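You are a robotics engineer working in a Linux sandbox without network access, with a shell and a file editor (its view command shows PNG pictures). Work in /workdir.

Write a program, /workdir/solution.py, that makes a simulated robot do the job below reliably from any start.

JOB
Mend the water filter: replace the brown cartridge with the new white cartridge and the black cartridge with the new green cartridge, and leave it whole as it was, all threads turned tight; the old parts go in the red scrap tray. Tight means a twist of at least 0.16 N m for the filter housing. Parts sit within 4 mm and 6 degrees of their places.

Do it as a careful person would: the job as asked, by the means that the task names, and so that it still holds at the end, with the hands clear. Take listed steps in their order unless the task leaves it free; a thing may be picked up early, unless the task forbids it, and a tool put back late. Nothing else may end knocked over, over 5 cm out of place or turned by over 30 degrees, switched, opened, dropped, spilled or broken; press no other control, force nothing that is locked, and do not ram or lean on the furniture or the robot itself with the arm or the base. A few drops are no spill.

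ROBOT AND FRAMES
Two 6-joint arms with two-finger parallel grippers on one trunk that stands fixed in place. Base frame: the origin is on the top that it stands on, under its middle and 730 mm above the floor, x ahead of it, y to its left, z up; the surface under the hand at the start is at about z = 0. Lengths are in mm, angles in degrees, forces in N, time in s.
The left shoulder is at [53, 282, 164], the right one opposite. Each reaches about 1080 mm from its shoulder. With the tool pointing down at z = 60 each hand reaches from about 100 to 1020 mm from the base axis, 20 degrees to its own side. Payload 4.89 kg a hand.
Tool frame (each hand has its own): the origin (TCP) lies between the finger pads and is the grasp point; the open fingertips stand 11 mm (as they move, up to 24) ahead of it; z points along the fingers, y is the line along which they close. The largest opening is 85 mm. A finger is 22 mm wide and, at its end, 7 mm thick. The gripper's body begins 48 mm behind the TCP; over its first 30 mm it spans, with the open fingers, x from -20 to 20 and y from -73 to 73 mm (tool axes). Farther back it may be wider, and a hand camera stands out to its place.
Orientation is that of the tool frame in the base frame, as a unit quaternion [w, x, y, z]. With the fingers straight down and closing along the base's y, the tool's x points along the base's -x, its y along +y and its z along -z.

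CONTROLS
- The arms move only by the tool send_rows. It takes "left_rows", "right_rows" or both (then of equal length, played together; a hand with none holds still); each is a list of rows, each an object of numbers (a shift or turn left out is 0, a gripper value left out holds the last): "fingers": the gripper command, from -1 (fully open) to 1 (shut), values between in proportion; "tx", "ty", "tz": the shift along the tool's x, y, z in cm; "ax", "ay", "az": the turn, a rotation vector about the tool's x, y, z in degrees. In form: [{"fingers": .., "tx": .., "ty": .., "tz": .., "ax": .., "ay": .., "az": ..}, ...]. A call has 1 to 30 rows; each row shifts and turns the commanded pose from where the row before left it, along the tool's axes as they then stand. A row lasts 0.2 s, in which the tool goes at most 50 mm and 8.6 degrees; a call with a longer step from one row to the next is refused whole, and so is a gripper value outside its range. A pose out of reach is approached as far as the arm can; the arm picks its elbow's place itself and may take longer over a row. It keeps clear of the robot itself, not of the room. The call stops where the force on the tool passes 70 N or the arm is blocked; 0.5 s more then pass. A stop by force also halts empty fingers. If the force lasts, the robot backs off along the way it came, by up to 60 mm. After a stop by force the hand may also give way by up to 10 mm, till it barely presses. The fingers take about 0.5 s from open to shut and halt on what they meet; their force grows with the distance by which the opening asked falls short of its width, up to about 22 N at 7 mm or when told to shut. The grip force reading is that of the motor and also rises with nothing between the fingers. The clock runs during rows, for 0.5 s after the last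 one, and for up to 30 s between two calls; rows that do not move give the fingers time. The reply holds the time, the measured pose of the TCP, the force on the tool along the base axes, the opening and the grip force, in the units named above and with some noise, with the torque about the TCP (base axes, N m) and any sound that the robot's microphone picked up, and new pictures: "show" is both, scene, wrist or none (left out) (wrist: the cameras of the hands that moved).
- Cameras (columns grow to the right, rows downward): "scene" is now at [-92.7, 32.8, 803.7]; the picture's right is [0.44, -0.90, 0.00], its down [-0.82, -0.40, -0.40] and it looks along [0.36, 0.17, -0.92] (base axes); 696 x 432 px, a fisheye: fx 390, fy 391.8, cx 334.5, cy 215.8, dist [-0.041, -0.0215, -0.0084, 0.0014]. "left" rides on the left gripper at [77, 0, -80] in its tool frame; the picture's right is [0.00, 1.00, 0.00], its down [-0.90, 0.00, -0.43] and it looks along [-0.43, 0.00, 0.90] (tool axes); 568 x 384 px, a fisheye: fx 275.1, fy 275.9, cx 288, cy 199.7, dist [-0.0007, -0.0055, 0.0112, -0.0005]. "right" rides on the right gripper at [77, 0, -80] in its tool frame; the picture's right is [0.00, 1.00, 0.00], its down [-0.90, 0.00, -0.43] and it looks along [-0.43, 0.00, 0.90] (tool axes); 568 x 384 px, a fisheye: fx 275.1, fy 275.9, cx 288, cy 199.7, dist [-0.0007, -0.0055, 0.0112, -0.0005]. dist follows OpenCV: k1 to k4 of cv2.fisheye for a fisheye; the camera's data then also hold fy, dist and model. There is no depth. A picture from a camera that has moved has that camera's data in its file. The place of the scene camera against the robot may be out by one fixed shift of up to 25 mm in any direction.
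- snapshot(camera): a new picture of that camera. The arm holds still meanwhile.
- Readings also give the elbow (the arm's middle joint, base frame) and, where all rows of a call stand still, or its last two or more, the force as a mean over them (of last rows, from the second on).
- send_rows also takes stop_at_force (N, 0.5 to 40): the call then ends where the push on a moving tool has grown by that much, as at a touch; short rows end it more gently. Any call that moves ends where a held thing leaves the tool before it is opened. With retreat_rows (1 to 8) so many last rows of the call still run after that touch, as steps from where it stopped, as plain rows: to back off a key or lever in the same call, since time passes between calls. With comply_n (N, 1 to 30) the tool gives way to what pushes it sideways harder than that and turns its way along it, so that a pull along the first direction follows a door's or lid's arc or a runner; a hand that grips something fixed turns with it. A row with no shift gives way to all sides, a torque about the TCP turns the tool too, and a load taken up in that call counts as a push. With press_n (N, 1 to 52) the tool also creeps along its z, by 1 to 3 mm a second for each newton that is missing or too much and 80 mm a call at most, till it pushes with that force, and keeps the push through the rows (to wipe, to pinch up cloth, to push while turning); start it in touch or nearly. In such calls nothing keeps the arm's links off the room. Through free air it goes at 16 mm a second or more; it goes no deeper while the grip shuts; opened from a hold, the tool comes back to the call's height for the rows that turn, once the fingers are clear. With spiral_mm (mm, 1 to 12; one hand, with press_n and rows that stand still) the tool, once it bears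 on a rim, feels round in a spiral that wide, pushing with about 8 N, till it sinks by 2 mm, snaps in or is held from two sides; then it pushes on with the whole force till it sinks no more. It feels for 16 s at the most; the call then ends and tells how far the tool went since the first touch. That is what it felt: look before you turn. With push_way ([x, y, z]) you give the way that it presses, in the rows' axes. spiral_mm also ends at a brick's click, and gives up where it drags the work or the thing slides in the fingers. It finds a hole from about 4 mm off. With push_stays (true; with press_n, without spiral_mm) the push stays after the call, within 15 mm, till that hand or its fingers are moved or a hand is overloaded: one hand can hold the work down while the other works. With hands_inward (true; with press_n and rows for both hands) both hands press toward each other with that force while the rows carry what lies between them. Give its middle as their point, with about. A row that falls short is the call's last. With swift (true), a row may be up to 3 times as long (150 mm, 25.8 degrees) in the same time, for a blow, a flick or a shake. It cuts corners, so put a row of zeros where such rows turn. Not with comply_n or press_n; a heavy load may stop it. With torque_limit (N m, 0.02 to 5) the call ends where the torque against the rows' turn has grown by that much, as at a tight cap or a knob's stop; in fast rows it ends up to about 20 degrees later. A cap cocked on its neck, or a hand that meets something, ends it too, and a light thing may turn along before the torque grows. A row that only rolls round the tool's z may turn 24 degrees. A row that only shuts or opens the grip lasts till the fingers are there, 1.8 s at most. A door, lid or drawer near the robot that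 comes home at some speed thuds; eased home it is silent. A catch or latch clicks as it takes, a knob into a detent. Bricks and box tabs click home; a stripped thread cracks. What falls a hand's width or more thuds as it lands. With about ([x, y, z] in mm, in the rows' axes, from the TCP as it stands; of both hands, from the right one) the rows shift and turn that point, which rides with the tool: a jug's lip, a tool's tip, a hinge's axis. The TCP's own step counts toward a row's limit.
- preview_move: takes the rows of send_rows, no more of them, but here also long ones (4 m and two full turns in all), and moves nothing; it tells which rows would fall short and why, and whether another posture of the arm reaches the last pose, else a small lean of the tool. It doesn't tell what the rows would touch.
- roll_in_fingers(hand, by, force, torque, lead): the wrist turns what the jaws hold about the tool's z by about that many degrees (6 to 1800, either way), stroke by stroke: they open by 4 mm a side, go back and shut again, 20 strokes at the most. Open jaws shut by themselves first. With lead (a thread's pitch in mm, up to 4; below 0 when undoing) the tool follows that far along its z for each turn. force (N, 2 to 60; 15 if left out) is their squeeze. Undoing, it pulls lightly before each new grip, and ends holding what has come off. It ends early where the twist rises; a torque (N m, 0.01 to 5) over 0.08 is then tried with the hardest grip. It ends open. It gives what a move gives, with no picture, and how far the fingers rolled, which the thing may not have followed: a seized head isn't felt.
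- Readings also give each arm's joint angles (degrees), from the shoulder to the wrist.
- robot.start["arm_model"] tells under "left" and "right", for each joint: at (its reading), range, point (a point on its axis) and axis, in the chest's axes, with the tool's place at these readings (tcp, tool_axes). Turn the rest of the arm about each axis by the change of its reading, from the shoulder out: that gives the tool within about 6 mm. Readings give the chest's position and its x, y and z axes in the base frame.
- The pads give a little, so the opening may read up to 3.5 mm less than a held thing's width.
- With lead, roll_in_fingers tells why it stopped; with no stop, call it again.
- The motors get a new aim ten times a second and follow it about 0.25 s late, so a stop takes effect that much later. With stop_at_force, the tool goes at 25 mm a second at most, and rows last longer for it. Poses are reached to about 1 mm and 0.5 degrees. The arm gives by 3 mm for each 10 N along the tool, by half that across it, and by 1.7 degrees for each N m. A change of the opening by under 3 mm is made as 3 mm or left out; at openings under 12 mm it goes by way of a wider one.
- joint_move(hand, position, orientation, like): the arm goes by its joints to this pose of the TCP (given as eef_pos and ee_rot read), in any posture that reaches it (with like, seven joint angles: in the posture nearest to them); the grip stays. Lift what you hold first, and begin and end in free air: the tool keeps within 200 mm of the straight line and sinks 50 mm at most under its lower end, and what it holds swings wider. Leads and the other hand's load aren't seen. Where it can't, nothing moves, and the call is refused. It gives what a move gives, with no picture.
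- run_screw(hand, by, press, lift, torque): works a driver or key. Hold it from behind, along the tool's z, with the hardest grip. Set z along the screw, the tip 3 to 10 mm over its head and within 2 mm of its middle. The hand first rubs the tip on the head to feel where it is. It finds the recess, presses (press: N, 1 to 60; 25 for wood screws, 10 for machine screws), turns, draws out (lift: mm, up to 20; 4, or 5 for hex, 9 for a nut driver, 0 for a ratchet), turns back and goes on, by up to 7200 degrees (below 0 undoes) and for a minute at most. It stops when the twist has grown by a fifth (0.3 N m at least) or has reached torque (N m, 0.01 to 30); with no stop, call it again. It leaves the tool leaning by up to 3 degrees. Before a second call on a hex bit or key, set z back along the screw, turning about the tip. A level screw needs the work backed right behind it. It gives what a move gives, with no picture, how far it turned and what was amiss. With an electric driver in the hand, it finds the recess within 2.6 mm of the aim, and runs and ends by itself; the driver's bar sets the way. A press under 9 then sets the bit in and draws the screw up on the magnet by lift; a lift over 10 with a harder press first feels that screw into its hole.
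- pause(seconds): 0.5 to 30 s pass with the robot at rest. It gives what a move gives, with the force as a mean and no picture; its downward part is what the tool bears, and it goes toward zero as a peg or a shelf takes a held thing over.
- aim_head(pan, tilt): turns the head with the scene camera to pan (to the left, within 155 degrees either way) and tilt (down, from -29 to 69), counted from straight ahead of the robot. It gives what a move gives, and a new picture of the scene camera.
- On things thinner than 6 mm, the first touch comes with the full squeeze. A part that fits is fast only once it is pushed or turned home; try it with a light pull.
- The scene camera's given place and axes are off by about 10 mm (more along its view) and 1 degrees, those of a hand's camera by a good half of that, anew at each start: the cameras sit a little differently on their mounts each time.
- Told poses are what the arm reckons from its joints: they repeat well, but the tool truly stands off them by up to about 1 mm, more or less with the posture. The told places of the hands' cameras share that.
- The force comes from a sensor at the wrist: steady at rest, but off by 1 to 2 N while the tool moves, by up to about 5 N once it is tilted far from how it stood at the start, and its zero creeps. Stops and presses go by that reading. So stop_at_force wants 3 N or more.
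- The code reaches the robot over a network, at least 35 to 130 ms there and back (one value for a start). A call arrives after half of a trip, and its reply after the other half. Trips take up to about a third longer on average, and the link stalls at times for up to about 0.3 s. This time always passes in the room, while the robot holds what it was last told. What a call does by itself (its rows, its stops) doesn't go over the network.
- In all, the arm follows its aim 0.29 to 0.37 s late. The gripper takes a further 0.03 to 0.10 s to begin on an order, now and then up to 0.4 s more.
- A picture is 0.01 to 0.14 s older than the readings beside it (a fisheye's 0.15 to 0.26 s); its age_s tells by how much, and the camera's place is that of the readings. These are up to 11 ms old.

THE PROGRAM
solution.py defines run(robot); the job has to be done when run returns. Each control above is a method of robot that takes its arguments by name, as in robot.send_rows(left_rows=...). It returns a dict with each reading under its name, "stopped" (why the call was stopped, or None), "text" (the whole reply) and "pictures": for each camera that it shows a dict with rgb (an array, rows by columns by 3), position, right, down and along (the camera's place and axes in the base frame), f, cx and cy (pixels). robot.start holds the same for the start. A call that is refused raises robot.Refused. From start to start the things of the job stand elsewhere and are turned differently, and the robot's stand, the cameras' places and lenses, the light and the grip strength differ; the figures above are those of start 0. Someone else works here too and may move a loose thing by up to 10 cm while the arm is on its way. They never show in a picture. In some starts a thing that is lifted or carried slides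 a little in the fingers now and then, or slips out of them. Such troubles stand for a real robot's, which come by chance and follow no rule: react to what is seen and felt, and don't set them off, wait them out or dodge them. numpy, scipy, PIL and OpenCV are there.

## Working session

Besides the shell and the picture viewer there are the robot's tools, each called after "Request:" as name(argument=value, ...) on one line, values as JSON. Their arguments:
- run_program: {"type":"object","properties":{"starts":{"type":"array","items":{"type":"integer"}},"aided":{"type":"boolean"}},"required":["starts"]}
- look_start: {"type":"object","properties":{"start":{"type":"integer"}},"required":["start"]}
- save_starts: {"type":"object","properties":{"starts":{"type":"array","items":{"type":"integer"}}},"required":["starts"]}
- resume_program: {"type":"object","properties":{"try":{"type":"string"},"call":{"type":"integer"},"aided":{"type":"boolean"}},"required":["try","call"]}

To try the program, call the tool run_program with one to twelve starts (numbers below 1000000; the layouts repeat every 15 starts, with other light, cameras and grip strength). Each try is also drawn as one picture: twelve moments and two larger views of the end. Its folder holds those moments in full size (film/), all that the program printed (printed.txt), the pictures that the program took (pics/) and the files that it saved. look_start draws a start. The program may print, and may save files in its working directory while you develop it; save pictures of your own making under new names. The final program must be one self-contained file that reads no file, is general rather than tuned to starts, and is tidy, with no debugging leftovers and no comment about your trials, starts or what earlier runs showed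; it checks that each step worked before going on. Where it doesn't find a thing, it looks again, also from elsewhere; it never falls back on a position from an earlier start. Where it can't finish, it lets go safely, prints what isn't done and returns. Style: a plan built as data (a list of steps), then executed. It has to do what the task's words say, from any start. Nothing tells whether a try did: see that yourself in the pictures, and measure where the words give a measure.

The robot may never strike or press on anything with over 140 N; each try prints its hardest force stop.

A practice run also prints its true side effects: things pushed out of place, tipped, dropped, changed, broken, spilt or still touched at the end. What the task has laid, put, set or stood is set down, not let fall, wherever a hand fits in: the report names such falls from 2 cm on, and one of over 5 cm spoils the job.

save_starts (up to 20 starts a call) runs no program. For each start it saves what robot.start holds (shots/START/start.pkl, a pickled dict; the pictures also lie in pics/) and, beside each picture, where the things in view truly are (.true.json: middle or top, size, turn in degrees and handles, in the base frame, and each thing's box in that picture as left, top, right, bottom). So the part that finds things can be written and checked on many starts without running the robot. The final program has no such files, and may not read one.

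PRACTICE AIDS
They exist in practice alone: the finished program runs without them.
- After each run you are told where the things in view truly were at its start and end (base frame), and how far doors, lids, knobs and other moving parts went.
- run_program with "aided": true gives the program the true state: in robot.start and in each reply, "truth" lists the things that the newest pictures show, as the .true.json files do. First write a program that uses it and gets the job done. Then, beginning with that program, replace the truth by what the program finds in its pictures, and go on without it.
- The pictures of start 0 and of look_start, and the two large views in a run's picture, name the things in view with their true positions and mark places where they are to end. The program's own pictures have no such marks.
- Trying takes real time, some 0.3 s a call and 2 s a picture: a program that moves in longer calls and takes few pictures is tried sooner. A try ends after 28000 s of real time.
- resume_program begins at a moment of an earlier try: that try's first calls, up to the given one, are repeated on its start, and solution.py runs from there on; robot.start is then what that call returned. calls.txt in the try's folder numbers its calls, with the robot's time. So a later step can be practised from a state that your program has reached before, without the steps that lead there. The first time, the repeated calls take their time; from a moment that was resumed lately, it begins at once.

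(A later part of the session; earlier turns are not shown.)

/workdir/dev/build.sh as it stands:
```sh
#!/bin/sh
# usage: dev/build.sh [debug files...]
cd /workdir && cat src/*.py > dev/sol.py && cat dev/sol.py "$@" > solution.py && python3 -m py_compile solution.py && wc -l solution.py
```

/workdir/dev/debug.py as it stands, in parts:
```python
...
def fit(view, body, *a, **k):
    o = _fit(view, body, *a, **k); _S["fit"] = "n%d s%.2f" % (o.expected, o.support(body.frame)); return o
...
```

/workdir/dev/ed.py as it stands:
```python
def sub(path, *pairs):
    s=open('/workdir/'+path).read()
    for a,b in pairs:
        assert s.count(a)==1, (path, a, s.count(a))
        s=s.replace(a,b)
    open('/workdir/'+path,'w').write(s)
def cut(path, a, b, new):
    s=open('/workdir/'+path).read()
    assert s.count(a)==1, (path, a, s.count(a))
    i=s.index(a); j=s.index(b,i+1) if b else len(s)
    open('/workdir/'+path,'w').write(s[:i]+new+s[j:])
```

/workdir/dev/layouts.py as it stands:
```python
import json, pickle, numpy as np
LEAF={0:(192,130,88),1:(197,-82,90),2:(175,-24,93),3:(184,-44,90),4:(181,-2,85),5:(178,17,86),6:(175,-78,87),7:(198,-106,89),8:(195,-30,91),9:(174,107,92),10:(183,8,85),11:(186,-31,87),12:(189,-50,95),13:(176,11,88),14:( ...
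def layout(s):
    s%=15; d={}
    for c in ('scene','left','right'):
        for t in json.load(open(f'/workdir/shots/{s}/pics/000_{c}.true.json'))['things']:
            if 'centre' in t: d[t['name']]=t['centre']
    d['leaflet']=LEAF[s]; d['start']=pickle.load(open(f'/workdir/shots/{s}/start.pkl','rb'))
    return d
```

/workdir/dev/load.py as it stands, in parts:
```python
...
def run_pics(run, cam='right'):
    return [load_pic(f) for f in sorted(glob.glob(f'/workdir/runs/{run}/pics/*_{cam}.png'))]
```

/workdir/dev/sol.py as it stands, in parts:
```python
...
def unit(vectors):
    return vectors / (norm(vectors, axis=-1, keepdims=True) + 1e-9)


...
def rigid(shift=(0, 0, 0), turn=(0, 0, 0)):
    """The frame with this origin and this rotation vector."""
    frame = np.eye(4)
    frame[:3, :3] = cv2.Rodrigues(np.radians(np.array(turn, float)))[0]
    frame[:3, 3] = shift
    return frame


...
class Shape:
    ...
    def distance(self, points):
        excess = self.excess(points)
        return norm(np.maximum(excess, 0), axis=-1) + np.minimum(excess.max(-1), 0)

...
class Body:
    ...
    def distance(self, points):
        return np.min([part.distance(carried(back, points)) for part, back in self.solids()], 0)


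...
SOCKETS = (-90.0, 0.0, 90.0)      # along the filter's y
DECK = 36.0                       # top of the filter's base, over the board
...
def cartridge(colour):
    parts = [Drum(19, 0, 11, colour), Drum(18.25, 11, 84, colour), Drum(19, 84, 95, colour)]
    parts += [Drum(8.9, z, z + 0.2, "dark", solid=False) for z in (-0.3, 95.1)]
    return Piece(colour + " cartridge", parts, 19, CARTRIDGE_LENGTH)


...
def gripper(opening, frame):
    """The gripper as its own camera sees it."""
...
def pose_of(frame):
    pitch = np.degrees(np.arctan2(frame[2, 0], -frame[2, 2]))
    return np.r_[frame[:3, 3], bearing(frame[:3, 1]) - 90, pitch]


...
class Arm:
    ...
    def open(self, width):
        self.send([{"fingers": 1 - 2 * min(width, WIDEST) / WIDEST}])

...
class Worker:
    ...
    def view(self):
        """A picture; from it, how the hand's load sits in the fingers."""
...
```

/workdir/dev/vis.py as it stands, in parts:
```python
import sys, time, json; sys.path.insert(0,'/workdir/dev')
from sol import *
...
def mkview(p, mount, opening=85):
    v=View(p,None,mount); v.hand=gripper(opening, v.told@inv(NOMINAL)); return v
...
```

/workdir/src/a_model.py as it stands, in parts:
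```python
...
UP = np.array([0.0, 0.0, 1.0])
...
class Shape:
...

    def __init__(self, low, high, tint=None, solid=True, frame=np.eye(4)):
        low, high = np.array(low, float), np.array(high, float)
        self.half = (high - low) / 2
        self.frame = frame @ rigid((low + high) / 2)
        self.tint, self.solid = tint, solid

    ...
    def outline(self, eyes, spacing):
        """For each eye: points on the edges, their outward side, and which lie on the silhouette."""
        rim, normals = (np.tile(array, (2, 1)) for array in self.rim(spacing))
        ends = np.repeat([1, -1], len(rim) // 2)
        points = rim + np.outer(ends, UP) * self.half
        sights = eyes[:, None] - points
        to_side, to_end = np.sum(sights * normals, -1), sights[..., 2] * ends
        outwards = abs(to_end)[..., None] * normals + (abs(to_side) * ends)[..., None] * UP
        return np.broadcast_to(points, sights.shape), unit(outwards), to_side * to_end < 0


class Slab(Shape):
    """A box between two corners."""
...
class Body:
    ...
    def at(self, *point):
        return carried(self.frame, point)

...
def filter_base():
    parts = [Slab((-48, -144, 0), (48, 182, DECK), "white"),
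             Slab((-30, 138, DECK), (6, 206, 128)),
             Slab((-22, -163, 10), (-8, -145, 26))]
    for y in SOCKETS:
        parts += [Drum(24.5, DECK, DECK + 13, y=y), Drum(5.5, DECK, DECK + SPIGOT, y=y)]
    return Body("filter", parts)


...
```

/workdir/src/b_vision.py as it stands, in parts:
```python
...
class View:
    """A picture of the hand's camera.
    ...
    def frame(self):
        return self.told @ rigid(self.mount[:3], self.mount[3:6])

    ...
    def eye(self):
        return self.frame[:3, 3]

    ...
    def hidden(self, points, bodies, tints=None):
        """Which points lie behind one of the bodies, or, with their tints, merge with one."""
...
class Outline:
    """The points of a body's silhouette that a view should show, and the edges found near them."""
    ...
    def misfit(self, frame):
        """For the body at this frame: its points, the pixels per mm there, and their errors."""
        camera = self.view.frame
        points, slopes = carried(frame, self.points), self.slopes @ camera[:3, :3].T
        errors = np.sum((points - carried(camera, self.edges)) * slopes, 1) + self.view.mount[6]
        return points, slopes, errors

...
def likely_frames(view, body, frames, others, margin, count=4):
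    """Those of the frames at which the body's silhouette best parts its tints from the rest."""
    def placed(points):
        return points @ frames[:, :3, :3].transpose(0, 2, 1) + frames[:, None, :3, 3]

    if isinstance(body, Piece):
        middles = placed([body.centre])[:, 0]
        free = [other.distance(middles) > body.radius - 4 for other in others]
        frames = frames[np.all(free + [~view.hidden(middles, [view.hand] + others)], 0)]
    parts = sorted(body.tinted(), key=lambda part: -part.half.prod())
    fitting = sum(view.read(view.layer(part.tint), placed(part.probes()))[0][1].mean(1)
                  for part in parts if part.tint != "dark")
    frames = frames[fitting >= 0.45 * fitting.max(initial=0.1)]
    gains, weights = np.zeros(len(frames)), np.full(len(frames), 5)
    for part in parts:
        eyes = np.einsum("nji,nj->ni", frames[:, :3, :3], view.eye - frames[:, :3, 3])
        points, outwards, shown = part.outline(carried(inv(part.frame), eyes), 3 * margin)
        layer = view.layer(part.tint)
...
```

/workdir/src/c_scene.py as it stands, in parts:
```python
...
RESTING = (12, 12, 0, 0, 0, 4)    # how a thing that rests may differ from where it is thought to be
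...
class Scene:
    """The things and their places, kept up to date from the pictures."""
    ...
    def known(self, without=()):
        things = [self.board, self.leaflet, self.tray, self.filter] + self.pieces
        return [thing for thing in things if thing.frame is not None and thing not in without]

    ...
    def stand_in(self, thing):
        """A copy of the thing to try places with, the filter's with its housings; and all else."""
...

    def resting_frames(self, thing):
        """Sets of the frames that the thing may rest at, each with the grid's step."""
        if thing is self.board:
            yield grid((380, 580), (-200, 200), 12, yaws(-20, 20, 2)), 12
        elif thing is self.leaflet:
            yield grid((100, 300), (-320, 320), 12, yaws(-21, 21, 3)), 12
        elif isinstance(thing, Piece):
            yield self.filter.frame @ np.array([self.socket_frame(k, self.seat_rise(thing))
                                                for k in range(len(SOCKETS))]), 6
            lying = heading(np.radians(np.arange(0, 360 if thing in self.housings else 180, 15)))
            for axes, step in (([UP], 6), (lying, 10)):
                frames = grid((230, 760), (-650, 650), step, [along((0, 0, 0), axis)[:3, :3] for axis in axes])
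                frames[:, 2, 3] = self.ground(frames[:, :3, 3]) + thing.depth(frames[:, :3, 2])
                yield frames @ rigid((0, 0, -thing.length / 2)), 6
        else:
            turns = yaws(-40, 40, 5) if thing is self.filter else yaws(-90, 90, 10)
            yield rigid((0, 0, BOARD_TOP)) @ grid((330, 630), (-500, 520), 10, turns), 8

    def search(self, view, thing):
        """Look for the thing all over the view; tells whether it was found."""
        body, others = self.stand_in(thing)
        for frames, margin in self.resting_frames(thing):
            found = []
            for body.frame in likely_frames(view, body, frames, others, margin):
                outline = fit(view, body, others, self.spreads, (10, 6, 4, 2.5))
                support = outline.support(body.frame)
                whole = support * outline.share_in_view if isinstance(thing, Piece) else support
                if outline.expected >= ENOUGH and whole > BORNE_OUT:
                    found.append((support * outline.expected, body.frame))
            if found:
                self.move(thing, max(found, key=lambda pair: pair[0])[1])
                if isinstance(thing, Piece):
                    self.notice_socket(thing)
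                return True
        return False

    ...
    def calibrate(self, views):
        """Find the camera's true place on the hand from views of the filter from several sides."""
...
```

```bash
cd /workdir && sed -n '/stand that housing/,$p' runs/012_start1/log.txt | cut -c1-200 | head -40; ls runs/012_start1/pics | grep png | tr '\n' ' '
```

```text
===== stand that housing on the board t 85.5 cpu 6
BRING housing 1 method
  FIND
  LIFT housing 1
    > t86.9 14  [ 475.1  -55.7  232.5 -189.8   -0. ] F [-0.1  0.  -0.4] T 0.010 w 0.0 stopped in row 5 : the held thing left the tool 
  !! lift Setback the housing 1 slipped out of the fingers
  BACK_OFF
    RELEASE
      > t89.2 1  [ 475.1  -55.8  232.4 -189.8   -0. ] F [ 0.1 -0.2 -0.3] T 0.010 w 62.5  
  FIND housing 1
    > t91.2 picture [ 475.1  -55.8  232.4 -189.8   -0. ]
    search View housing 1 -> False cpu 2.3
    TRAVEL [430. -60. 430.   0.   5.]
      > t99.2 25  [429.3 -61.  430.1   0.2   4.9] F [-0.6  0.2  0. ] T 0.010 w 62.5  
    > t100.4 picture [429.3 -61.  430.    0.3   4.9]
    search View housing 1 -> False cpu 2.2
    TRAVEL [ 410. -280.  400.    0.    5.]
      > t105.1 9  [ 410.  -280.7  398.8    0.2    4.9] F [-0.5  0.3  0.1] T 0.020 w 62.5  
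    > t106.2 picture [ 410.1 -280.6  398.8    0.3    4.9]
    search View housing 1 -> False cpu 2.3
    TRAVEL [400.  60. 380.   0.   0.]
      > t111.6 12  [398.8  59.6 379.9   0.2  -0.2] F [-0.6  0.1 -0.1] T 0.010 w 62.5  
    > t112.7 picture [398.8  59.5 379.9   0.2  -0.2]
    search View housing 1 -> False cpu 2.3
    TRAVEL [ 370. -100.  400.    0.   20.]
      > t117.1 7  [ 368.6 -100.6  400.5   -0.1   19.6] F [-0.8  0.1 -0.5] T 0.030 w 62.5  
    > t118.2 picture [ 368.7 -100.5  400.4   -0.1   19.7]
    search View housing 1 -> False cpu 2.2
    TRAVEL [ 420. -150.  380.   90.    0.]
      > t124.1 15  [ 419.9 -150.9  379.5 -269.7   -0.2] F [-0.5  0.7 -0.2] T 0.000 w 62.5  
    > t125.2 picture [ 419.9 -150.9  379.5 -269.8   -0.1]
    search View housing 1 -> False cpu 1.9
    TRAVEL [400.   0. 380. -80.   0.]
      > t132.8 25  [399.   -0.5 380.  -79.7  -0. ] F [-0.3 -0.7 -0.2] T 0.020 w 62.5  
    > t133.9 picture [399.   -0.6 380.  -79.6  -0. ]
    search View housing 1 -> False cpu 2.3
    TRAVEL [430. -60. 340.   0.   5.]
      > t139.5 13  [429.  -60.5 340.6   0.2   5. ] F [-0.8  0.2 -0.1] T 0.020 w 62.5  
    > t140.6 picture [428.9 -60.5 340.7   0.2   5. ]
    search View housing 1 -> False cpu 2.2
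000_left.png 000_right.png 000_scene.png 003_right.png 006_right.png 009_right.png 012_right.png 014_right.png 020_right.png 024_right.png 033_right.png 041_right.png 057_right.png 060_right.png 063_right.png 066_right.png 068_right.png 071_right.png 075_right.png 077_right.png 080_right.png 083_right.png 085_right.png 088_right.png 091_right.png 
```

```bash
cd /workdir/dev && cat > /tmp/e1.py <<'EOF'
import sys; sys.path.insert(0,'/workdir/dev')
from ed import *
sub('src/b_vision.py',('''    if isinstance(body, Piece):
        middles = placed([body.centre])[:, 0]
        free = [other.distance(middles) > body.radius - 4 for other in others]
        frames = frames[np.all(free + [~view.hidden(middles, [view.hand] + others)], 0)]
''',''))
sub('src/c_scene.py',('''    def resting_frames(self, thing):
''','''    def resting_frames(self, view, thing):
'''),
('''                yield frames @ rigid((0, 0, -thing.length / 2)), 6
''','''                middles, others = frames[:, :3, 3], self.known([thing])
                free = [other.distance(middles) > thing.radius - 4 for other in others]
                frames = frames[np.all(free + [~view.hidden(middles, [view.hand] + others)], 0)]
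                yield frames @ rigid((0, 0, -thing.length / 2)), 6
'''),
('in self.resting_frames(thing):','in self.resting_frames(view, thing):'))
EOF
python3 /tmp/e1.py && ./build.sh dev/debug.py && cat > replay.py <<'EOF'
from vis import *
import pickle
def load_run(run):
    V=pickle.load(open(f'/workdir/runs/{run}/views.pkl','rb')); P=run_pics(run)[1:]
    assert len(V)==len(P),(len(V),len(P))
    for v,p in zip(V,P): v['view']=View(p,gripper(v['opening'],v['tool']),v['mount'])
    return V
def scene_at(v):
    sc=Scene(); sc.mount=v['mount']; sc.spreads=RESTING
    for c in ('brown','white','black','green'): sc.cartridges[c]=cartridge(c)
    for t in [sc.board,sc.leaflet,sc.tray,sc.filter]+sc.pieces:
        if t.name in v['things']:
            t.frame,s,r=v['things'][t.name]; t.frame=t.frame.copy(); t.lost=False
            if isinstance(t,Piece): t.socket,t.rise=s,r
    return sc
EOF
python3 - <<'EOF'
import sys; sys.path.insert(0,'/workdir/dev')
from replay import *
V=load_run('012_start1')
for v in V[9:16]:
    sc=scene_at(v); h=sc.housings[0]; t=time.time(); print(v['t'], sc.search(v['view'],h), h.middle, h.socket, round(h.rise,1), round(time.time()-t,1))
EOF
```

```text
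1496 solution.py
91.2 True [474.8  -56.17 119.  ] 0 8.0 0.1
100.4 True [474.73 -56.36 119.  ] 0 8.0 0.1
106.2 True [474.83 -56.38 119.  ] 0 8.0 0.1
112.7 True [473.66 -55.61 119.  ] 0 8.0 0.1
118.2 True [475.04 -56.67 119.  ] 0 8.0 0.1
125.2 True [475.1 -57.3 119. ] 0 8.0 0.1
133.9 True [474.98 -56.04 119.  ] 0 8.0 0.1
```

Request:
run_program(starts=[1], aided=true)

```text
start 1: the program ran to its end; ended at 623 s after 354 calls; force stops 0; side effects: none; picture: runs/013_start1/film.png
truly, at the start (base frame, mm): white cartridge middle [510.0, -181.0, 60.0], turned -112.0 degrees; green cartridge middle [445.0, -237.0, 60.0], turned 92.0 degrees; pink cartridge middle [475.0, 125.0, 96.0], turned 90.0 degrees; filter housing middle [475.0, -55.0, 111.0], turned 90.0 degrees; filter housing middle [475.0, 35.0, 111.0], turned 90.0 degrees; filter housing middle [475.0, 125.0, 111.0], turned 90.0 degrees; brown cartridge middle [475.0, -55.0, 96.0], turned 90.0 degrees; black cartridge middle [475.0, 35.0, 96.0], turned 90.0 degrees; purifier scrap top [475.0, 370.0, 16.0], turned 90.0 degrees; water filter base middle [475.0, 56.0, 75.0], turned 90.0 degrees; red scrap tray middle [475.0, 370.0, 30.0], turned 90.0 degrees; grey board middle [475.0, 55.0, 10.0], turned 90.0 degrees; filter leaflet middle [197.0, -82.0, 133.0], turned 90.0 degrees
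truly, at the end (base frame, mm): white cartridge middle [472.0, -58.0, 96.0], turned -115.0 degrees; green cartridge middle [473.0, 32.0, 96.0], turned 48.0 degrees; pink cartridge middle [474.0, 123.0, 96.0], turned 89.0 degrees; filter housing middle [472.0, -57.0, 111.0], turned -157.0 degrees; filter housing middle [473.0, 33.0, 111.0], turned -151.0 degrees; filter housing middle [474.0, 123.0, 111.0], turned 89.0 degrees; brown cartridge middle [434.0, 356.0, 64.0], turned 153.0 degrees; black cartridge middle [514.0, 327.0, 64.0], turned 164.0 degrees; purifier scrap top [475.0, 370.0, 16.0], turned 90.0 degrees; filter leaflet middle [197.0, -82.0, 133.0], turned 90.0 degrees; water filter base middle [473.0, 54.0, 75.0], turned 89.0 degrees; grey board middle [475.0, 55.0, 10.0], turned 90.0 degrees
Trying again: the housing 1 slipped out of the fingers
Trying again: the hand was stopped on its way
The filter is mended.
```

```bash
cd /workdir && sed -n '/put the housing over the white/,/unscrew the housing of the black/p' runs/013_start1/log.txt | cut -c1-210; grep -n -B6 -A6 "!!" runs/013_start1/log.txt | cut -c1-210 | head -60
```

```text
===== put the housing over the white cartridge t 202.9 cpu 13
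BRING housing 1 function
  FIND
  best_grasp housing 1 Goal -> ([ 377.2 -314.4  144.5   90.     0. ], 43.0) cpu 0.0
  APPROACH housing 1 [ 377.2 -314.4  144.5   90.     0. ] 43.0
    > t204.2 1  [ 473.   -58.3  182.3 -269.8    1.9] F [ 0.4  0.1 -0.5] T 0.000 w 63.5  
    TRAVEL [ 377.2 -314.4  199.5   90.     0. ]
      > t206.9 10  [ 376.9 -314.7  198.2 -269.7   -0.2] F [ 0.3  0.7 -0.1] T 0.010 w 63.5  
    > t208.0 picture [ 377.1 -314.7  198.2 -269.7    0. ]
    confirm housing 1 True n119 s0.84 [ 377.  -314.3   75. ] d [-0.2  0.1  0. ] err [ 0.  -1.3  0. ] tilt 0 lean 0.0 rise -36.0
    > t212.8 10 {'stop_at_force': 4.0} [ 377.3 -314.6  144.7 -269.7   -0. ] F [0.  0.4 0.2] T 0.020 w 63.5  
    > t213.9 picture [ 377.3 -314.6  144.8 -269.7    0. ]
    confirm housing 1 True n123 s0.86 [ 377.2 -314.2   75. ] d [0.2 0.1 0. ] err [ 0.2 -1.2  0. ] tilt 0 lean 0.0 rise -36.0
  GRIP housing 1 43.0
    > t216.7 1  [ 377.3 -314.6  145.1 -269.7    0. ] F [-0.7  0.5  3.1] T 0.020 w 41.5  
  LIFT housing 1
    > t218.2 4  [ 377.3 -314.6  169.3 -269.7    0. ] F [ 0.  -0.1 -1.3] T 0.000 w 41.5  
    > t219.3 picture [ 377.3 -314.6  169.3 -269.7    0. ]
    track_held housing 1 True n90 s0.88 (still n90 s0.85) [ 377.2 -314.2   99.2] d [0. 0. 0.] err [ 0.2 -1.2  0.2] tilt 0 lean 0.0 rise -36.0
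  SET_DOWN housing 1 Goal
    TRAVEL [473.7 -57.8 296.1  90.    0. ]
      > t225.6 26  [ 472.3  -57.7  296.2 -269.7    0. ] F [-0.1  0.  -0.9] T 0.010 w 41.5  
    > t226.7 picture [ 472.3  -57.9  296.3 -269.7    0. ]
    track_held housing 1 True n81 s0.93 (still n81 s0.93) [472.2 -57.5 226.2] d [0. 0. 0.] err [ 0.2 -0.5 -0.8] tilt 0 lean 0.0 rise -36.0
    track leaflet True n58 s0.92 [195.4 -78.1   0. ] d [-2.2  7.8  0. ] err [-1.6  3.9] tilt 0 yaw -0.7
    track filter True n89 s0.86 [474.7  31.3  12. ] d [ 0.2 -1.3  0. ] err [ 0.9 -3.7] tilt 0 yaw 90.0 yaw -0.5
    > t233.8 15 {'stop_at_force': 4.0} [ 474.1  -59.1  207.7 -269.7    0. ] F [-0.1  0.  -0.8] T 0.010 w 41.5  
    > t234.9 picture [ 474.1  -59.1  207.9 -269.7    0. ]
    track_held housing 1 True n80 s0.84 (still n79 s0.83) [474.  -58.7 137.8] d [0. 0. 0.] err [ 0.  -0.7 -0.2] tilt 0 lean 0.0 rise -36.0
    track filter True n97 s0.82 [474.6  32.2  12. ] d [-0.1  0.8  0. ] err [ 0.8 -2.8] tilt 0 yaw 90.0 yaw -0.5
    > t237.8 5 {'stop_at_force': 4.0} [ 473.9  -58.4  195.  -269.7    0. ] F [-0.1  0.4 -0.6] T 0.030 w 41.5  
    > t239.8 12 {'stop_at_force': 4.0} [ 473.6  -57.9  189.1 -269.7    0. ] F [-0.3  0.2 -0.4] T 0.020 w 41.5 stopped in row 7 : touch 
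    RELEASE
      > t240.9 1  [ 473.8  -58.8  189.2 -269.7    0. ] F [0. 0. 0.] T 0.030 w 61.5  
    > t242.6 5  [ 473.6  -58.9  244.6 -269.7    0. ] F [0.  0.2 0.2] T 0.000 w 61.5  
  > t243.7 picture [ 473.7  -58.9  244.4 -269.7    0. ]
  track filter True n246 s0.89 [474.3  32.6  12. ] d [-0.2  0.4  0. ] err [ 0.6 -1.4] tilt 0 yaw 90.0 yaw -0.6
  confirm housing 1 True n106 s0.82 [473.5 -57.3 119.5] d [-0.3  0.6  0.5] err [ 0.5 -0.3  0.5] tilt 0 lean 0.0 rise 8.5
===== tighten the housing of the white cartridge t 243.7 cpu 15
TAKE_KNOB housing 1 170.0
  FIND
  APPROACH housing 1 [473.5 -57.3 189.  170.    0. ] 43.0
    > t244.7 1  [ 473.7  -58.9  244.4 -269.7    0. ] F [-0.1  0.2  0.1] T 0.000 w 61.5  
    TRAVEL [473.5 -57.3 244.  170.    0. ]
      > t248.0 13  [ 473.3  -57.7  244.3 -189.8    0.1] F [ 0.2  0.5 -0.1] T 0.010 w 61.5  
    > t249.1 picture [ 473.3  -57.7  244.3 -189.9    0.1]
    track filter True n296 s0.84 [474.5  32.6  12. ] d [ 0.2 -0.   0. ] err [ 0.7 -1.5] tilt 0 yaw 90.0 yaw -0.6
    confirm housing 1 True n118 s0.80 [473.8 -57.5 119.7] d [ 0.3 -0.2  0.3] err [ 0.8 -0.5  0.7] tilt 0 lean 0.0 rise 8.7
    > t253.1 10 {'stop_at_force': 4.0} [ 473.8  -57.4  189.9 -189.9    0.1] F [-0.3  0.   0.4] T 0.020 w 61.5  
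    > t254.2 picture [ 473.7  -57.4  189.9 -189.9    0.1]
    track filter True n324 s0.87 [474.4  32.4  12. ] d [-0.1 -0.1  0. ] err [ 0.6 -1.6] tilt 0 yaw 90.0 yaw -0.5
    confirm housing 1 True n121 s0.84 [473.4 -57.4 119.2] d [-0.4  0.  -0.6] err [ 0.4 -0.4  0.2] tilt 0 lean 0.0 rise 8.2
  GRIP housing 1 43.0
    > t257.2 1  [ 473.7  -57.1  189.3 -189.8    0.2] F [0.3 0.5 0.2] T 0.010 w 42.8  
> t265.1 24 {'torque_limit': 0.1} [ 473.9  -56.9  186.2 -110.2    0.2] F [ 0.7  4.3 -0.4] T 0.050 w 42.8  
> t266.0 1 {'torque_limit': 0.1} [ 473.8  -56.9  186.2 -110.2    0.3] F [ 0.8  3.9 -0.2] T 0.060 w 42.8  
> t267.1 2  [ 473.8  -56.9  186.2 -110.2    0.3] F [ 0.6  3.7 -0.3] T 0.050 w 42.8  
RELEASE
  > t268.2 1  [ 473.8  -56.8  186.1 -109.7   -0.1] F [-0.1  0.5  0.1] T 0.020 w 62.8  
TAKE_KNOB housing 1 170.0
  > t271.7 14  [ 473.7  -57.2  186.8 -189.6   -0.1] F [ 0.1  0.3 -0.6] T 0.020 w 62.8  
  > t272.8 picture [ 473.6  -57.3  186.6 -190.    -0.1]
  track filter True n325 s0.77 [474.4  32.2  12. ] d [ 0.1 -0.2  0. ] err [ 0.6 -1.8] tilt 0 yaw 90.0 yaw -0.5
  confirm housing 1 True n121 s0.86 [473.2 -57.4 115.7] d [-1.1 -0.2 -0.3] err [ 0.2 -0.4 -0.3] tilt 0 lean 0.0 rise 4.7
  GRIP housing 1 43.0
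    > t276.6 1  [ 473.1  -57.1  186.1 -190.     0.2] F [ 0.3  0.8 -0.3] T 0.030 w 41.5  
> t282.1 24 {'torque_limit': 0.1} [ 473.1  -57.   182.8 -110.     0.1] F [ 1.1  0.5 -0.2] T 0.010 w 41.5  
> t283.0 1 {'torque_limit': 0.1} [ 473.1  -57.   182.8 -110.     0.1] F [ 0.7 -0.2 -0.3] T -0.030 w 41.5  
RELEASE
  > t285.1 1  [ 473.   -57.   182.9 -110.     0.4] F [0.1 0.1 0.2] T 0.010 w 61.5  
TAKE_KNOB housing 1 170.0
  > t288.7 14  [ 472.6  -56.8  183.1 -189.8    0.1] F [ 0.   0.1 -0.3] T 0.010 w 61.5  
  > t289.8 picture [ 472.7  -56.8  183.  -189.9    0. ]
  track filter True n331 s0.79 [474.4  32.   12. ] d [-0.  -0.2  0. ] err [ 0.6 -2. ] tilt 0 yaw 90.0 yaw -0.6
  confirm housing 1 True n121 s0.83 [473.  -57.6 112.6] d [-0.5 -0.6  0.2] err [-0.  -0.6 -0.4] tilt 0 lean 0.0 rise 1.6
  GRIP housing 1 43.0
    > t294.4 1  [ 472.9  -57.1  182.6 -189.9   -0. ] F [0.  0.5 0.4] T 0.020 w 42.8  
> t296.1 5 {'torque_limit': 0.1} [ 473.1  -57.   182.3 -246.9    0.1] F [ 0.1  0.6 -0.1] T 0.030 w 42.8  
> t302.6 30 {'torque_limit': 0.1} [473.3 -57.1 181.1  29.7  -0.2] F [ 0.4 -0.2  0.1] T -0.100 w 42.8 stopped in row 29 : the torque grew by the amount asked 
> t304.5 1  [473.3 -57.1 181.1  28.4  -0.2] F [-0.3 -0.3 -0.1] T 0.170 w 42.8  
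> t305.6 2  [473.3 -57.1 181.1  28.4  -0.2] F [-0.1  0.1 -0.5] T 0.160 w 42.8  
> t306.5 1  [473.3 -57.1 181.1  26.3  -0.2] F [-0.4  0.2 -0.4] T 0.190 w 42.8  
> t307.6 2  [473.3 -57.1 181.1  26.3  -0.2] F [ 0.  -0.1 -0.3] T 0.170 w 42.8  
> t308.5 1  [473.3 -57.1 181.1  24.4  -0.2] F [-0.5 -0.2 -0.4] T 0.220 w 42.8  
> t309.6 2  [473.3 -57.1 181.1  24.2  -0.2] F [-0.6  0.  -0.2] T 0.210 w 42.8  
> t310.4 1  [473.3 -57.1 181.1  22.6  -0.2] F [ 0.4  0.  -0.2] T 0.230 w 42.8  
> t311.5 2  [473.3 -57.1 181.1  22.6  -0.2] F [ 0.2  0.  -0.2] T 0.230 w 42.8  
> t312.4 1  [473.3 -57.1 181.   20.6  -0.2] F [ 0.4  0.  -0.3] T 0.260 w 42.8  
> t313.5 2  [473.3 -57.1 181.   20.6  -0.2] F [ 0.2  0.3 -0.3] T 0.240 w 42.8  
> t314.4 1  [473.3 -57.1 181.   18.4  -0.2] F [0.2 0.  0. ] T 0.260 w 42.8  
> t315.4 2  [473.3 -57.1 181.   18.4  -0.2] F [ 0.4 -0.2 -0.1] T 0.260 w 42.8  
> t316.5 2  [473.3 -57.1 181.   18.4  -0.2] F [ 0.4  0.  -0.3] T 0.220 w 42.8  
RELEASE
  > t317.7 1  [473.3 -57.1 181.   17.9  -0.2] F [ 0.1 -0.3 -0.4] T 0.010 w 62.5  
TAKE_KNOB housing 1 170.0
  > t320.3 8  [ 473.2  -57.   180.8 -189.6    0.4] F [-0.1  0.2  0. ] T 0.010 w 62.5  
  > t321.3 picture [ 473.3  -56.9  180.8 -189.9    0.4]
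  track filter True n326 s0.81 [474.2  32.   12. ] d [-0.2  0.   0. ] err [ 0.4 -2. ] tilt 0 yaw 89.0 yaw -0.6
  confirm housing 1 True n121 s0.83 [472.8 -57.7 110.9] d [-0.4 -1.1 -0.2] err [-0.2 -0.7 -0.1] tilt 0 lean 0.0 rise -0.1
  GRIP housing 1 43.0
    > t325.9 1  [ 472.3  -57.1  181.4 -189.9    0.3] F [-0.6  3.3  1.8] T 0.000 w 42.8  
> t326.8 30 {'torque_limit': 0.1} [ 472.3  -57.1  181.4 -190.8    0.5] F [-0.1  1.5  0.1] T -0.260 w 42.8 stopped in row 2 : the torque grew by the amount asked 
> t327.9 2  [ 472.3  -57.1  181.4 -190.6    0.4] F [ 0.   1.  -0.2] T -0.260 w 42.8  
> t328.8 1  [ 472.3  -57.   181.4 -191.4    0.3] F [ 0.   0.8 -0.3] T 0.290 w 42.8  
> t329.9 2  [ 472.3  -57.   181.4 -191.5    0.3] F [ 0.2  0.6 -0.3] T 0.290 w 42.8  
> t330.9 2  [ 472.3  -57.   181.4 -191.6    0.5] F [ 0.2  0.4 -0.5] T 0.290 w 42.8  
RELEASE
  > t332.0 1  [ 472.3  -57.   181.3 -192.1    0.4] F [ 0.1  0.8 -0.3] T 0.010 w 62.8  
> t333.1 picture [ 472.3  -57.   181.3 -191.9    0.4]
track filter True n325 s0.87 [474.1  32.6  12. ] d [-0.   0.6  0. ] err [ 0.4 -1.4] tilt 0 yaw 89.0 yaw -0.8
confirm housing 1 True n121 s0.86 [473.  -57.3 111.1] d [0.1 0.4 0.2] err [-0.  -0.3  0.1] tilt 0 lean 0.0 rise 0.1
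BACK_OFF
  RELEASE
    > t334.6 1  [ 472.3  -57.   181.3 -191.9    0.4] F [ 0.5  0.5 -0.3] T 0.010 w 82.8  
  > t336.3 5  [ 472.3  -57.2  231.  -191.9    0.4] F [-0.1  0.  -0.5] T 0.020 w 82.8  
===== unscrew the housing of the black cartridge t 336.3 cpu 17
67-  > t82.7 8 {'stop_at_force': 3} [ 474.7  -55.9  199.  -189.8    0. ] F [ 0.2 -0.2 -1.3] T 0.010 w 42.0  
68-===== stand that housing on the board t 83.8 cpu 5
69-BRING housing 1 method
70-  FIND
71-  LIFT housing 1
72-    > t85.3 14  [ 474.6  -55.9  235.  -189.8    0.1] F [-0.1  0.6 -0.8] T 0.020 w 0.0 stopped in row 5 : the held thing left the tool 
73:  !! lift Setback the housing 1 slipped out of the fingers
74-  BACK_OFF
75-    RELEASE
76-      > t87.7 1  [ 474.6  -55.9  234.9 -189.8   -0. ] F [-0.1  0.3 -0.8] T 0.020 w 62.5  
77-  FIND housing 1
78-    > t89.6 picture [ 474.6  -55.9  234.9 -189.8   -0. ]
79-    search View housing 1 -> True cpu 0.1
--
389-  FIND
390-  best_grasp green cartridge Goal -> ([ 444.5 -238.3   91.   165.     0. ], 38) cpu 0.1
391-  APPROACH green cartridge [ 444.5 -238.3   91.   165.     0. ] 38
392-    > t461.9 1  [ 513.6  326.2  150.6 -178.8   15.7] F [ 0.   0.6 -0.4] T -0.020 w 58.0  
393-    TRAVEL [ 444.5 -238.3  146.   165.     0. ]
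394-      > t467.3 23  [ 454.7 -239.6  145.1 -193.9    0.2] F [-0.3 -0.1  0. ] T 0.020 w 58.0  
395:    !! travel Setback the hand was stopped on its way
396:  !! approach Setback the hand was stopped on its way
397-  BACK_OFF
398-    RELEASE
399-      > t468.4 1  [ 454.6 -239.6  145.1 -193.9    0.2] F [-0.3  0.1  0.1] T 0.020 w 78.0  
400-    > t470.1 5  [ 454.1 -239.7  200.4 -194.8    0.2] F [-0.6  0.5 -0.2] T 0.020 w 78.0  
401-  FIND
402-  best_grasp green cartridge Goal -> ([ 444.5 -238.3   91.   165.     0. ], 38) cpu 0.1
```

View /workdir/runs/013_start1/film.png

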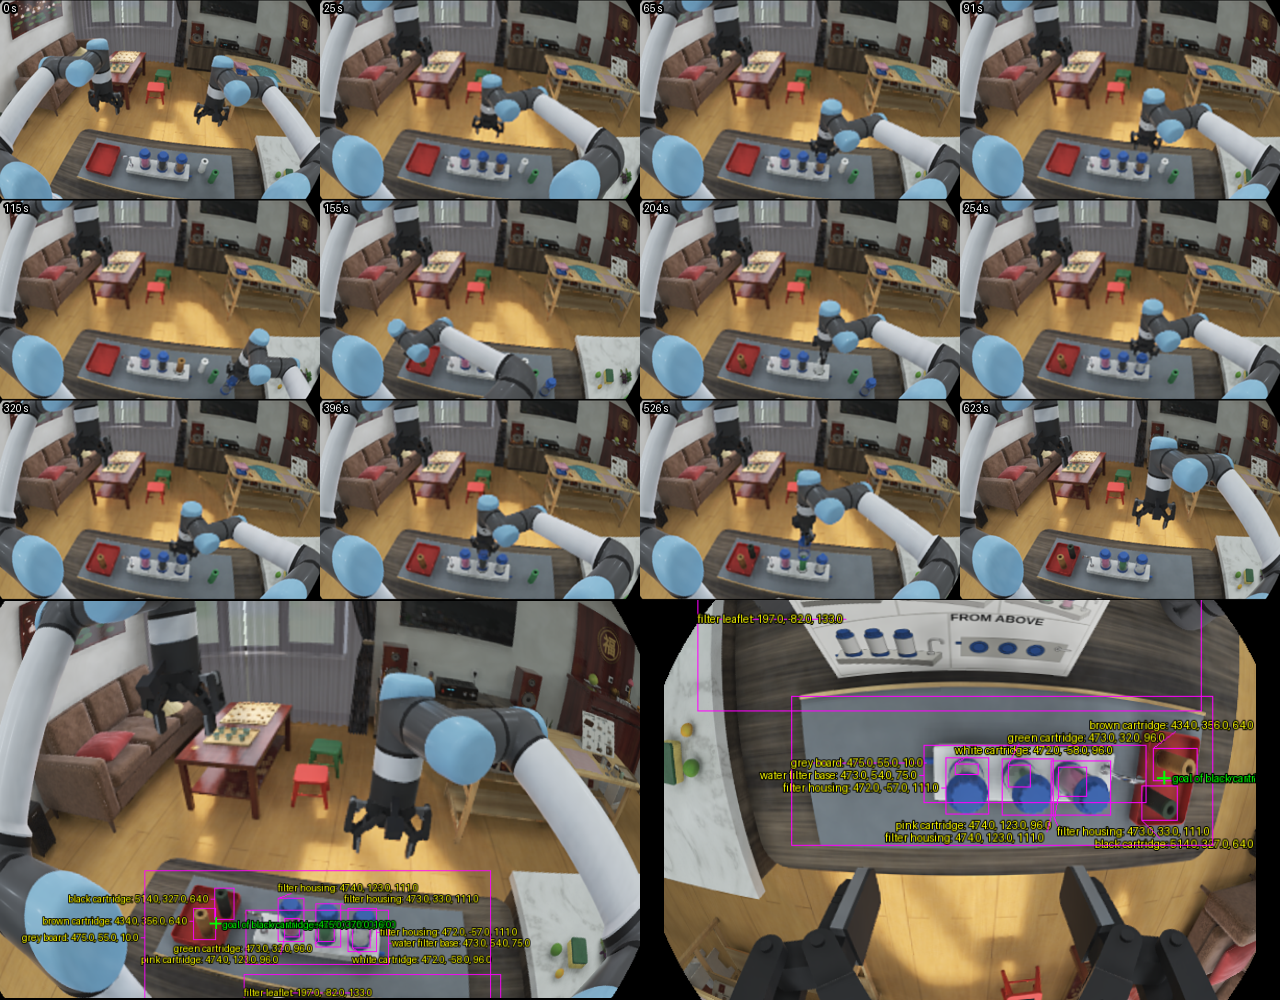

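```bash
cd /workdir/dev && cat > t_reg.py <<'EOF'
from replay import *
from layouts import layout
rows={}
for s in (0,4,5,6,8,9,10,11,12,13,14):
    P=run_pics(f'008_start{s}'); d=layout(s); sc=Scene(); V=[mkview(p,sc.mount) for p in P]
    for th in (sc.filter,sc.leaflet): sc.search(V[1],th)
    deck=sc.filter.parts[0]; deck.tint=None
    sc.calibrate([V[i] for i in (1,3,4,5,6,7)]); deck.tint='white'
    print(s, sc.mount, sc.filter.middle-[475,d['black cartridge'][1],12])
    b,o=sc.stand_in(sc.filter)
    for v in V:
        ol=Outline(v,b,o,4); Pn,S,e=ol.misfit(b.frame); px=-(e-sc.mount[6]); sc_=norm(S,axis=1); out=unit(S)@b.frame[:3,:3]
        for p,x,k,n in zip(ol.points,px,sc_,out):
            if abs(abs(p[0])-48)<.01: key='deck x%+d z%.0f'%(np.sign(p[0]),p[2])
            elif abs(p[1]+144)<.01 or abs(p[1]-182)<.01: key='deck y%+d z%.0f'%(np.sign(p[1]),p[2])
            else:
                r=min(np.hypot(p[0],p[1]-y) for y in SOCKETS); z=p[2]-DECK
                key='h r%.1f '%r+('z%.1f'%z if abs(n[2])>1e-3 else 'flank')
            rows.setdefault(key,[]).append((x,k,abs(n[2]),np.sqrt(1-min(n[2]**2,1))))
for key in sorted(rows):
    a=np.array(rows[key]); x,k,nz,nr=a.T; m=x/k
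    line=f'{key:22s} n{len(a):5d} median {np.median(m):5.2f}mm {np.median(x):5.2f}px | by nz:'
    for lo in (0,.2,.4,.6,.8): 
        q=(nz>=lo)&(nz<lo+.2)
        line+=' %5.2f'%np.median(m[q]) if q.sum()>8 else '     -'
    line+=' | px near/far:'
    for q in (k>np.median(k),k<=np.median(k)): line+=' %5.2f(k%.1f)'%(np.median(x[q]),np.median(k[q]))
    print(line)
EOF
python3 t_reg.py
```

```text
0 [-0.07  3.95 -0.36 -0.16 -0.06  0.   -0.36] [0.26 0.26 0.  ]
4 [ 3.29  5.96  4.44  0.44  0.04  0.14 -0.51] [0.39 0.13 0.  ]
5 [  2.46  -0.77 -11.9    0.4   -0.24  -0.45  -0.46] [-0.02  0.04  0.  ]
6 [ 3.27 -0.36  2.15  0.68  0.21  0.16 -0.58] [-0.01  0.02  0.  ]
8 [-4.24 -0.18  4.91 -0.07 -0.29  0.04 -0.34] [0.19 0.41 0.  ]
9 [ -4.28  -1.01 -10.64  -0.61   0.3   -0.31  -0.3 ] [0.23 0.24 0.  ]
10 [  5.18  -5.96 -16.84  -0.49  -0.11  -0.15  -0.37] [0.38 0.46 0.  ]
11 [-5.42 -6.32 -5.75 -0.29 -0.02  0.07 -0.55] [-0.67  0.51  0.  ]
12 [-7.97 -4.06 19.15  0.15  0.62 -0.33 -0.42] [0.14 0.04 0.  ]
13 [ 1.12 -2.67 -6.93  0.11 -0.17  0.08 -0.44] [ 0.43 -0.33  0.  ]
14 [ 0.92 -0.88 16.45  0.19  0.2   0.04 -0.52] [0.56 0.61 0.  ]
deck x+1 z0            n  729 median -0.72mm -0.60px | by nz: -0.72     -     -     -     - | px near/far: -0.82(k0.9) -0.45(k0.8)
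deck x+1 z36           n 2191 median -0.36mm -0.26px | by nz: -0.16 -0.88 -1.34     -     - | px near/far: -0.47(k0.9) -0.05(k0.6)
deck x-1 z0            n  960 median -0.53mm -0.41px | by nz: -0.51 -0.94     -     -     - | px near/far: -0.56(k0.9) -0.28(k0.7)
deck x-1 z36           n 2220 median -0.34mm -0.24px | by nz: -0.22 -1.07 -1.41     -     - | px near/far: -0.43(k0.9) -0.10(k0.6)
deck y+1 z36           n  269 median  1.21mm  0.84px | by nz:     -  1.89  1.35  0.63     - | px near/far:  1.09(k0.8)  0.61(k0.6)
deck y-1 z0            n  237 median -1.19mm -0.67px | by nz: -0.94 -1.51     -     -     - | px near/far: -0.51(k0.6) -0.90(k0.6)
deck y-1 z36           n  510 median  0.04mm  0.03px | by nz:  0.89  0.19 -0.65 -1.39     - | px near/far: -0.07(k0.9)  0.05(k0.7)
h r20.8 flank          n   80 median  1.17mm  1.10px | by nz:  1.17     -     -     -     - | px near/far:  1.10(k1.1)  1.12(k0.9)
h r20.8 z126.0         n 3201 median -0.34mm -0.39px | by nz:  0.30 -0.02 -0.50 -0.49 -0.18 | px near/far: -0.46(k1.5) -0.36(k1.1)
h r28.6 flank          n  540 median -0.28mm -0.32px | by nz: -0.28     -     -     -     - | px near/far: -0.36(k1.4) -0.29(k0.8)
h r28.6 z103.0         n 2850 median -0.36mm -0.42px | by nz: -0.37 -0.34 -0.36 -0.33     - | px near/far: -0.48(k1.4) -0.34(k0.9)
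h r28.6 z107.4         n 5120 median -0.35mm -0.43px | by nz: -0.38 -0.40 -0.15  1.06     - | px near/far: -0.45(k1.4) -0.41(k0.9)
h r29.4 flank          n  982 median -0.06mm -0.05px | by nz: -0.06     -     -     -     - | px near/far: -0.04(k1.0) -0.08(k0.8)
h r29.4 z1.3           n 3617 median -0.66mm -0.58px | by nz: -0.69 -0.61 -0.63 -0.75     - | px near/far: -0.62(k1.0) -0.53(k0.8)
h r29.4 z16.0          n  562 median -0.21mm -0.20px | by nz: -0.18 -0.50     -     -     - | px near/far:  0.07(k1.0) -0.46(k0.6)
```

```bash
cd /workdir/dev && cat > /tmp/e1.py <<'EOF'
import sys; sys.path.insert(0,'/workdir/dev')
from ed import *
sub('src/a_model.py',
('tint=None, solid=True, frame=np.eye(4)):','tint=None, solid=True, frame=np.eye(4), rounding=0):'),
('self.tint, self.solid = tint, solid','self.tint, self.solid, self.rounding = tint, solid, rounding'),
('''        outwards = abs(to_end)[..., None] * normals + (abs(to_side) * ends)[..., None] * UP
        return np.broadcast_to(points, sights.shape), unit(outwards), to_side * to_end < 0
''','''        outwards = unit(abs(to_end)[..., None] * normals + (abs(to_side) * ends)[..., None] * UP)
        inset = self.rounding * (normals + np.outer(ends, UP) - outwards)
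        return points - inset, outwards, to_side * to_end < 0
'''),
('Slab((-48, -144, 0), (48, 182, DECK), "white")','Slab((-48.4, -145.4, 0), (48.4, 185.4, DECK + 0.4), "white", rounding=4)'))
EOF
python3 /tmp/e1.py && ./build.sh dev/debug.py && cat > t_reg2.py <<'EOF'
from replay import *
rows={}
for run in sys.argv[1:]:
  for v in load_run(run):
    if 'white cartridge' not in v['things']: continue
    sc=scene_at(v); view=v['view']
    b,o=sc.stand_in(sc.filter)
    if not any(p.tint=='dark' for p in b.parts): continue
    ol=Outline(view,b,o,4)
    if ol.expected<25: continue
    ol=fit(view,b,o,RESTING)
    T=[t for t in v['truth'] if t['name']=='water filter base']
    Pn,S,e=ol.misfit(b.frame); px=-(e-sc.mount[6]); k=norm(S,axis=1); out=unit(S)@b.frame[:3,:3]
    r=np.min([np.hypot(ol.points[:,0],ol.points[:,1]-y) for y in SOCKETS],0); m=(abs(r-27)<.05)
    dk=r>35
    print(v['t'],pose_of(v['tool']).round(),v['held'],'n',ol.expected,'seal',m.sum(),'%.2f'%np.median(px[m]/k[m]) if m.sum() else '','deck',dk.sum(),'%.2f'%np.median(px[dk]/k[dk]) if dk.sum() else '', 'socket0',b.at(0,-90,0)[:2].round(1),'s1',b.at(0,0,0)[:2].round(1), T[0]['centre'][:2] if T else '')
EOF
python3 t_reg2.py 013_start1
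```

```text
1497 solution.py
89.6 [ 475.  -56.  235. -190.   -0.] None n 223 seal 0  deck 63 -0.79 socket0 [474.9 -56.2] s1 [475.4  33.8] [475.0, 56.0]
108.8 [ 474.  -56.  301. -195.    0.] housing 1 n 217 seal 23 1.35 deck 65 -0.93 socket0 [474.2 -57. ] s1 [474.9  33. ] [474.0, 56.0]
116.3 [ 377. -312.  165. -210.    0.] housing 1 n 95 seal 14 0.51 deck 54 -0.72 socket0 [474.2 -60.2] s1 [475.   29.8] [474.0, 56.0]
126.8 [ 376. -314.  200. -210.    0.] None n 117 seal 21 -0.11 deck 68 -0.69 socket0 [474.2 -59.8] s1 [474.9  30.2] [474.0, 56.0]
134.0 [ 474.  -56.  182. -255.   15.] None n 114 seal 32 1.29 deck 48 -0.45 socket0 [473.8 -56.2] s1 [474.6  33.8] [474.0, 56.0]
140.9 [ 474.  -56.  129. -255.   15.] None n 77 seal 37 0.39 deck 30 -0.96 socket0 [473.6 -57.9] s1 [473.9  32.1] [474.0, 56.0]
147.2 [ 473.  -56.  173. -255.   15.] brown cartridge n 65 seal 33 0.27 deck 32 -0.56 socket0 [473.9 -58.1] s1 [474.6  31.9] [474.0, 56.0]
156.3 [ 433.  354.  116. -195.   15.] brown cartridge n 41 seal 0  deck 28 -0.39 socket0 [473.3 -61. ] s1 [473.8  29. ] [474.0, 56.0]
167.1 [ 434.  356.  150. -195.   15.] None n 43 seal 0  deck 28 -0.45 socket0 [473.4 -60.5] s1 [473.9  29.5] [474.0, 56.0]
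174.4 [ 512. -182.  144. -270.    0.] None n 53 seal 22 -0.00 deck 17 -0.48 socket0 [474.2 -57.8] s1 [474.9  32.2] [474.0, 56.0]
192.2 [ 473.  -58.  168. -270.    0.] white cartridge n 76 seal 35 0.50 deck 36 -0.66 socket0 [473.9 -58. ] s1 [475.  32.] [474.0, 56.0]
202.9 [ 473.  -58.  182. -270.    2.] None n 145 seal 33 1.13 deck 75 -0.52 socket0 [473.6 -56.8] s1 [474.5  33.2] [474.0, 56.0]
208.0 [ 377. -315.  198. -270.    0.] None n 25 seal 5 0.73 deck 18 -0.72 socket0 [474.8 -50.9] s1 [475.4  39.1] [474.0, 56.0]
226.7 [ 472.  -58.  296. -270.    0.] housing 1 n 89 seal 22 0.77 deck 34 -0.57 socket0 [473.9 -58.2] s1 [474.7  31.8] [474.0, 56.0]
234.9 [ 474.  -59.  208. -270.    0.] housing 1 n 93 seal 9 1.24 deck 40 -0.50 socket0 [473.8 -56.8] s1 [474.6  33.2] [474.0, 56.0]
401.2 [ 473.   32.  310. -189.    0.] housing 2 n 227 seal 24 1.45 deck 61 -0.71 socket0 [472.9 -58.5] s1 [474.1  31.5] [474.0, 55.0]
408.6 [ 548. -212.  166. -194.    0.] housing 2 n 95 seal 8 3.01 deck 45 -0.89 socket0 [471.  -59.8] s1 [472.7  30.1] [474.0, 55.0]
419.9 [ 544. -214.  199. -194.    0.] None n 133 seal 15 1.60 deck 48 -1.24 socket0 [472.1 -59.5] s1 [473.7  30.5] [474.0, 55.0]
426.4 [ 468.   30.  182. -254.   15.] None n 195 seal 36 1.39 deck 52 -0.40 socket0 [472.4 -57.6] s1 [473.8  32.4] [474.0, 55.0]
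434.3 [ 474.   32.  129. -254.   15.] None n 154 seal 44 1.46 deck 31 -0.34 socket0 [472.4 -56.9] s1 [473.9  33.1] [474.0, 55.0]
439.5 [ 474.   33.  173. -254.   15.] black cartridge n 153 seal 36 1.33 deck 37 -0.41 socket0 [472.5 -57.4] s1 [474.   32.6] [474.0, 55.0]
449.0 [ 509.  328.  116. -179.   16.] black cartridge n 54 seal 0  deck 33 -0.41 socket0 [470.5 -61.5] s1 [471.5  28.5] [474.0, 55.0]
460.7 [ 514.  326.  151. -179.   16.] None n 67 seal 7 1.36 deck 40 -0.58 socket0 [471.2 -61. ] s1 [472.2  29. ] [474.0, 55.0]
473.9 [ 444. -239.  146. -195.    0.] None n 114 seal 6 0.95 deck 41 -0.65 socket0 [473.4 -58.6] s1 [474.4  31.4] [474.0, 55.0]
478.9 [ 445. -238.   91. -195.    0.] None n 61 seal 0  deck 20 -0.71 socket0 [473.4 -58.4] s1 [473.6  31.6] [474.0, 55.0]
484.3 [ 444. -238.  116. -195.    0.] green cartridge n 86 seal 4 1.31 deck 34 -0.62 socket0 [473.2 -58. ] s1 [473.9  32. ] [474.0, 55.0]
490.9 [ 473.   35.  164. -240.    2.] green cartridge n 205 seal 40 1.32 deck 46 -0.23 socket0 [472.4 -57.8] s1 [473.8  32.2] [474.0, 55.0]
501.3 [ 474.   34.  184. -240.    1.] None n 231 seal 38 1.26 deck 59 -0.29 socket0 [472.4 -57.7] s1 [473.7  32.3] [474.0, 55.0]
507.3 [ 545. -214.  200. -240.    0.] None n 67 seal 8 -0.40 deck 27 -1.46 socket0 [473.2 -57.8] s1 [476.6  32.1] [474.0, 55.0]
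512.3 [ 545. -214.  146. -240.    0.] None n 46 seal 0  deck 16 -0.85 socket0 [473.  -57.9] s1 [471.9  32.1] [474.0, 55.0]
518.5 [ 545. -214.  170. -240.    0.] housing 2 n 27 seal 0  deck 10 -0.52 socket0 [473.6 -57.9] s1 [474.5  32.1] [474.0, 55.0]
526.8 [ 475.   33.  296. -240.    0.] housing 2 n 188 seal 24 1.38 deck 64 -0.33 socket0 [472.5 -58.3] s1 [473.8  31.7] [474.0, 55.0]
535.9 [ 474.   32.  207. -240.    0.] housing 2 n 186 seal 11 1.36 deck 53 -0.28 socket0 [472.6 -57.7] s1 [473.9  32.3] [474.0, 55.0]
```

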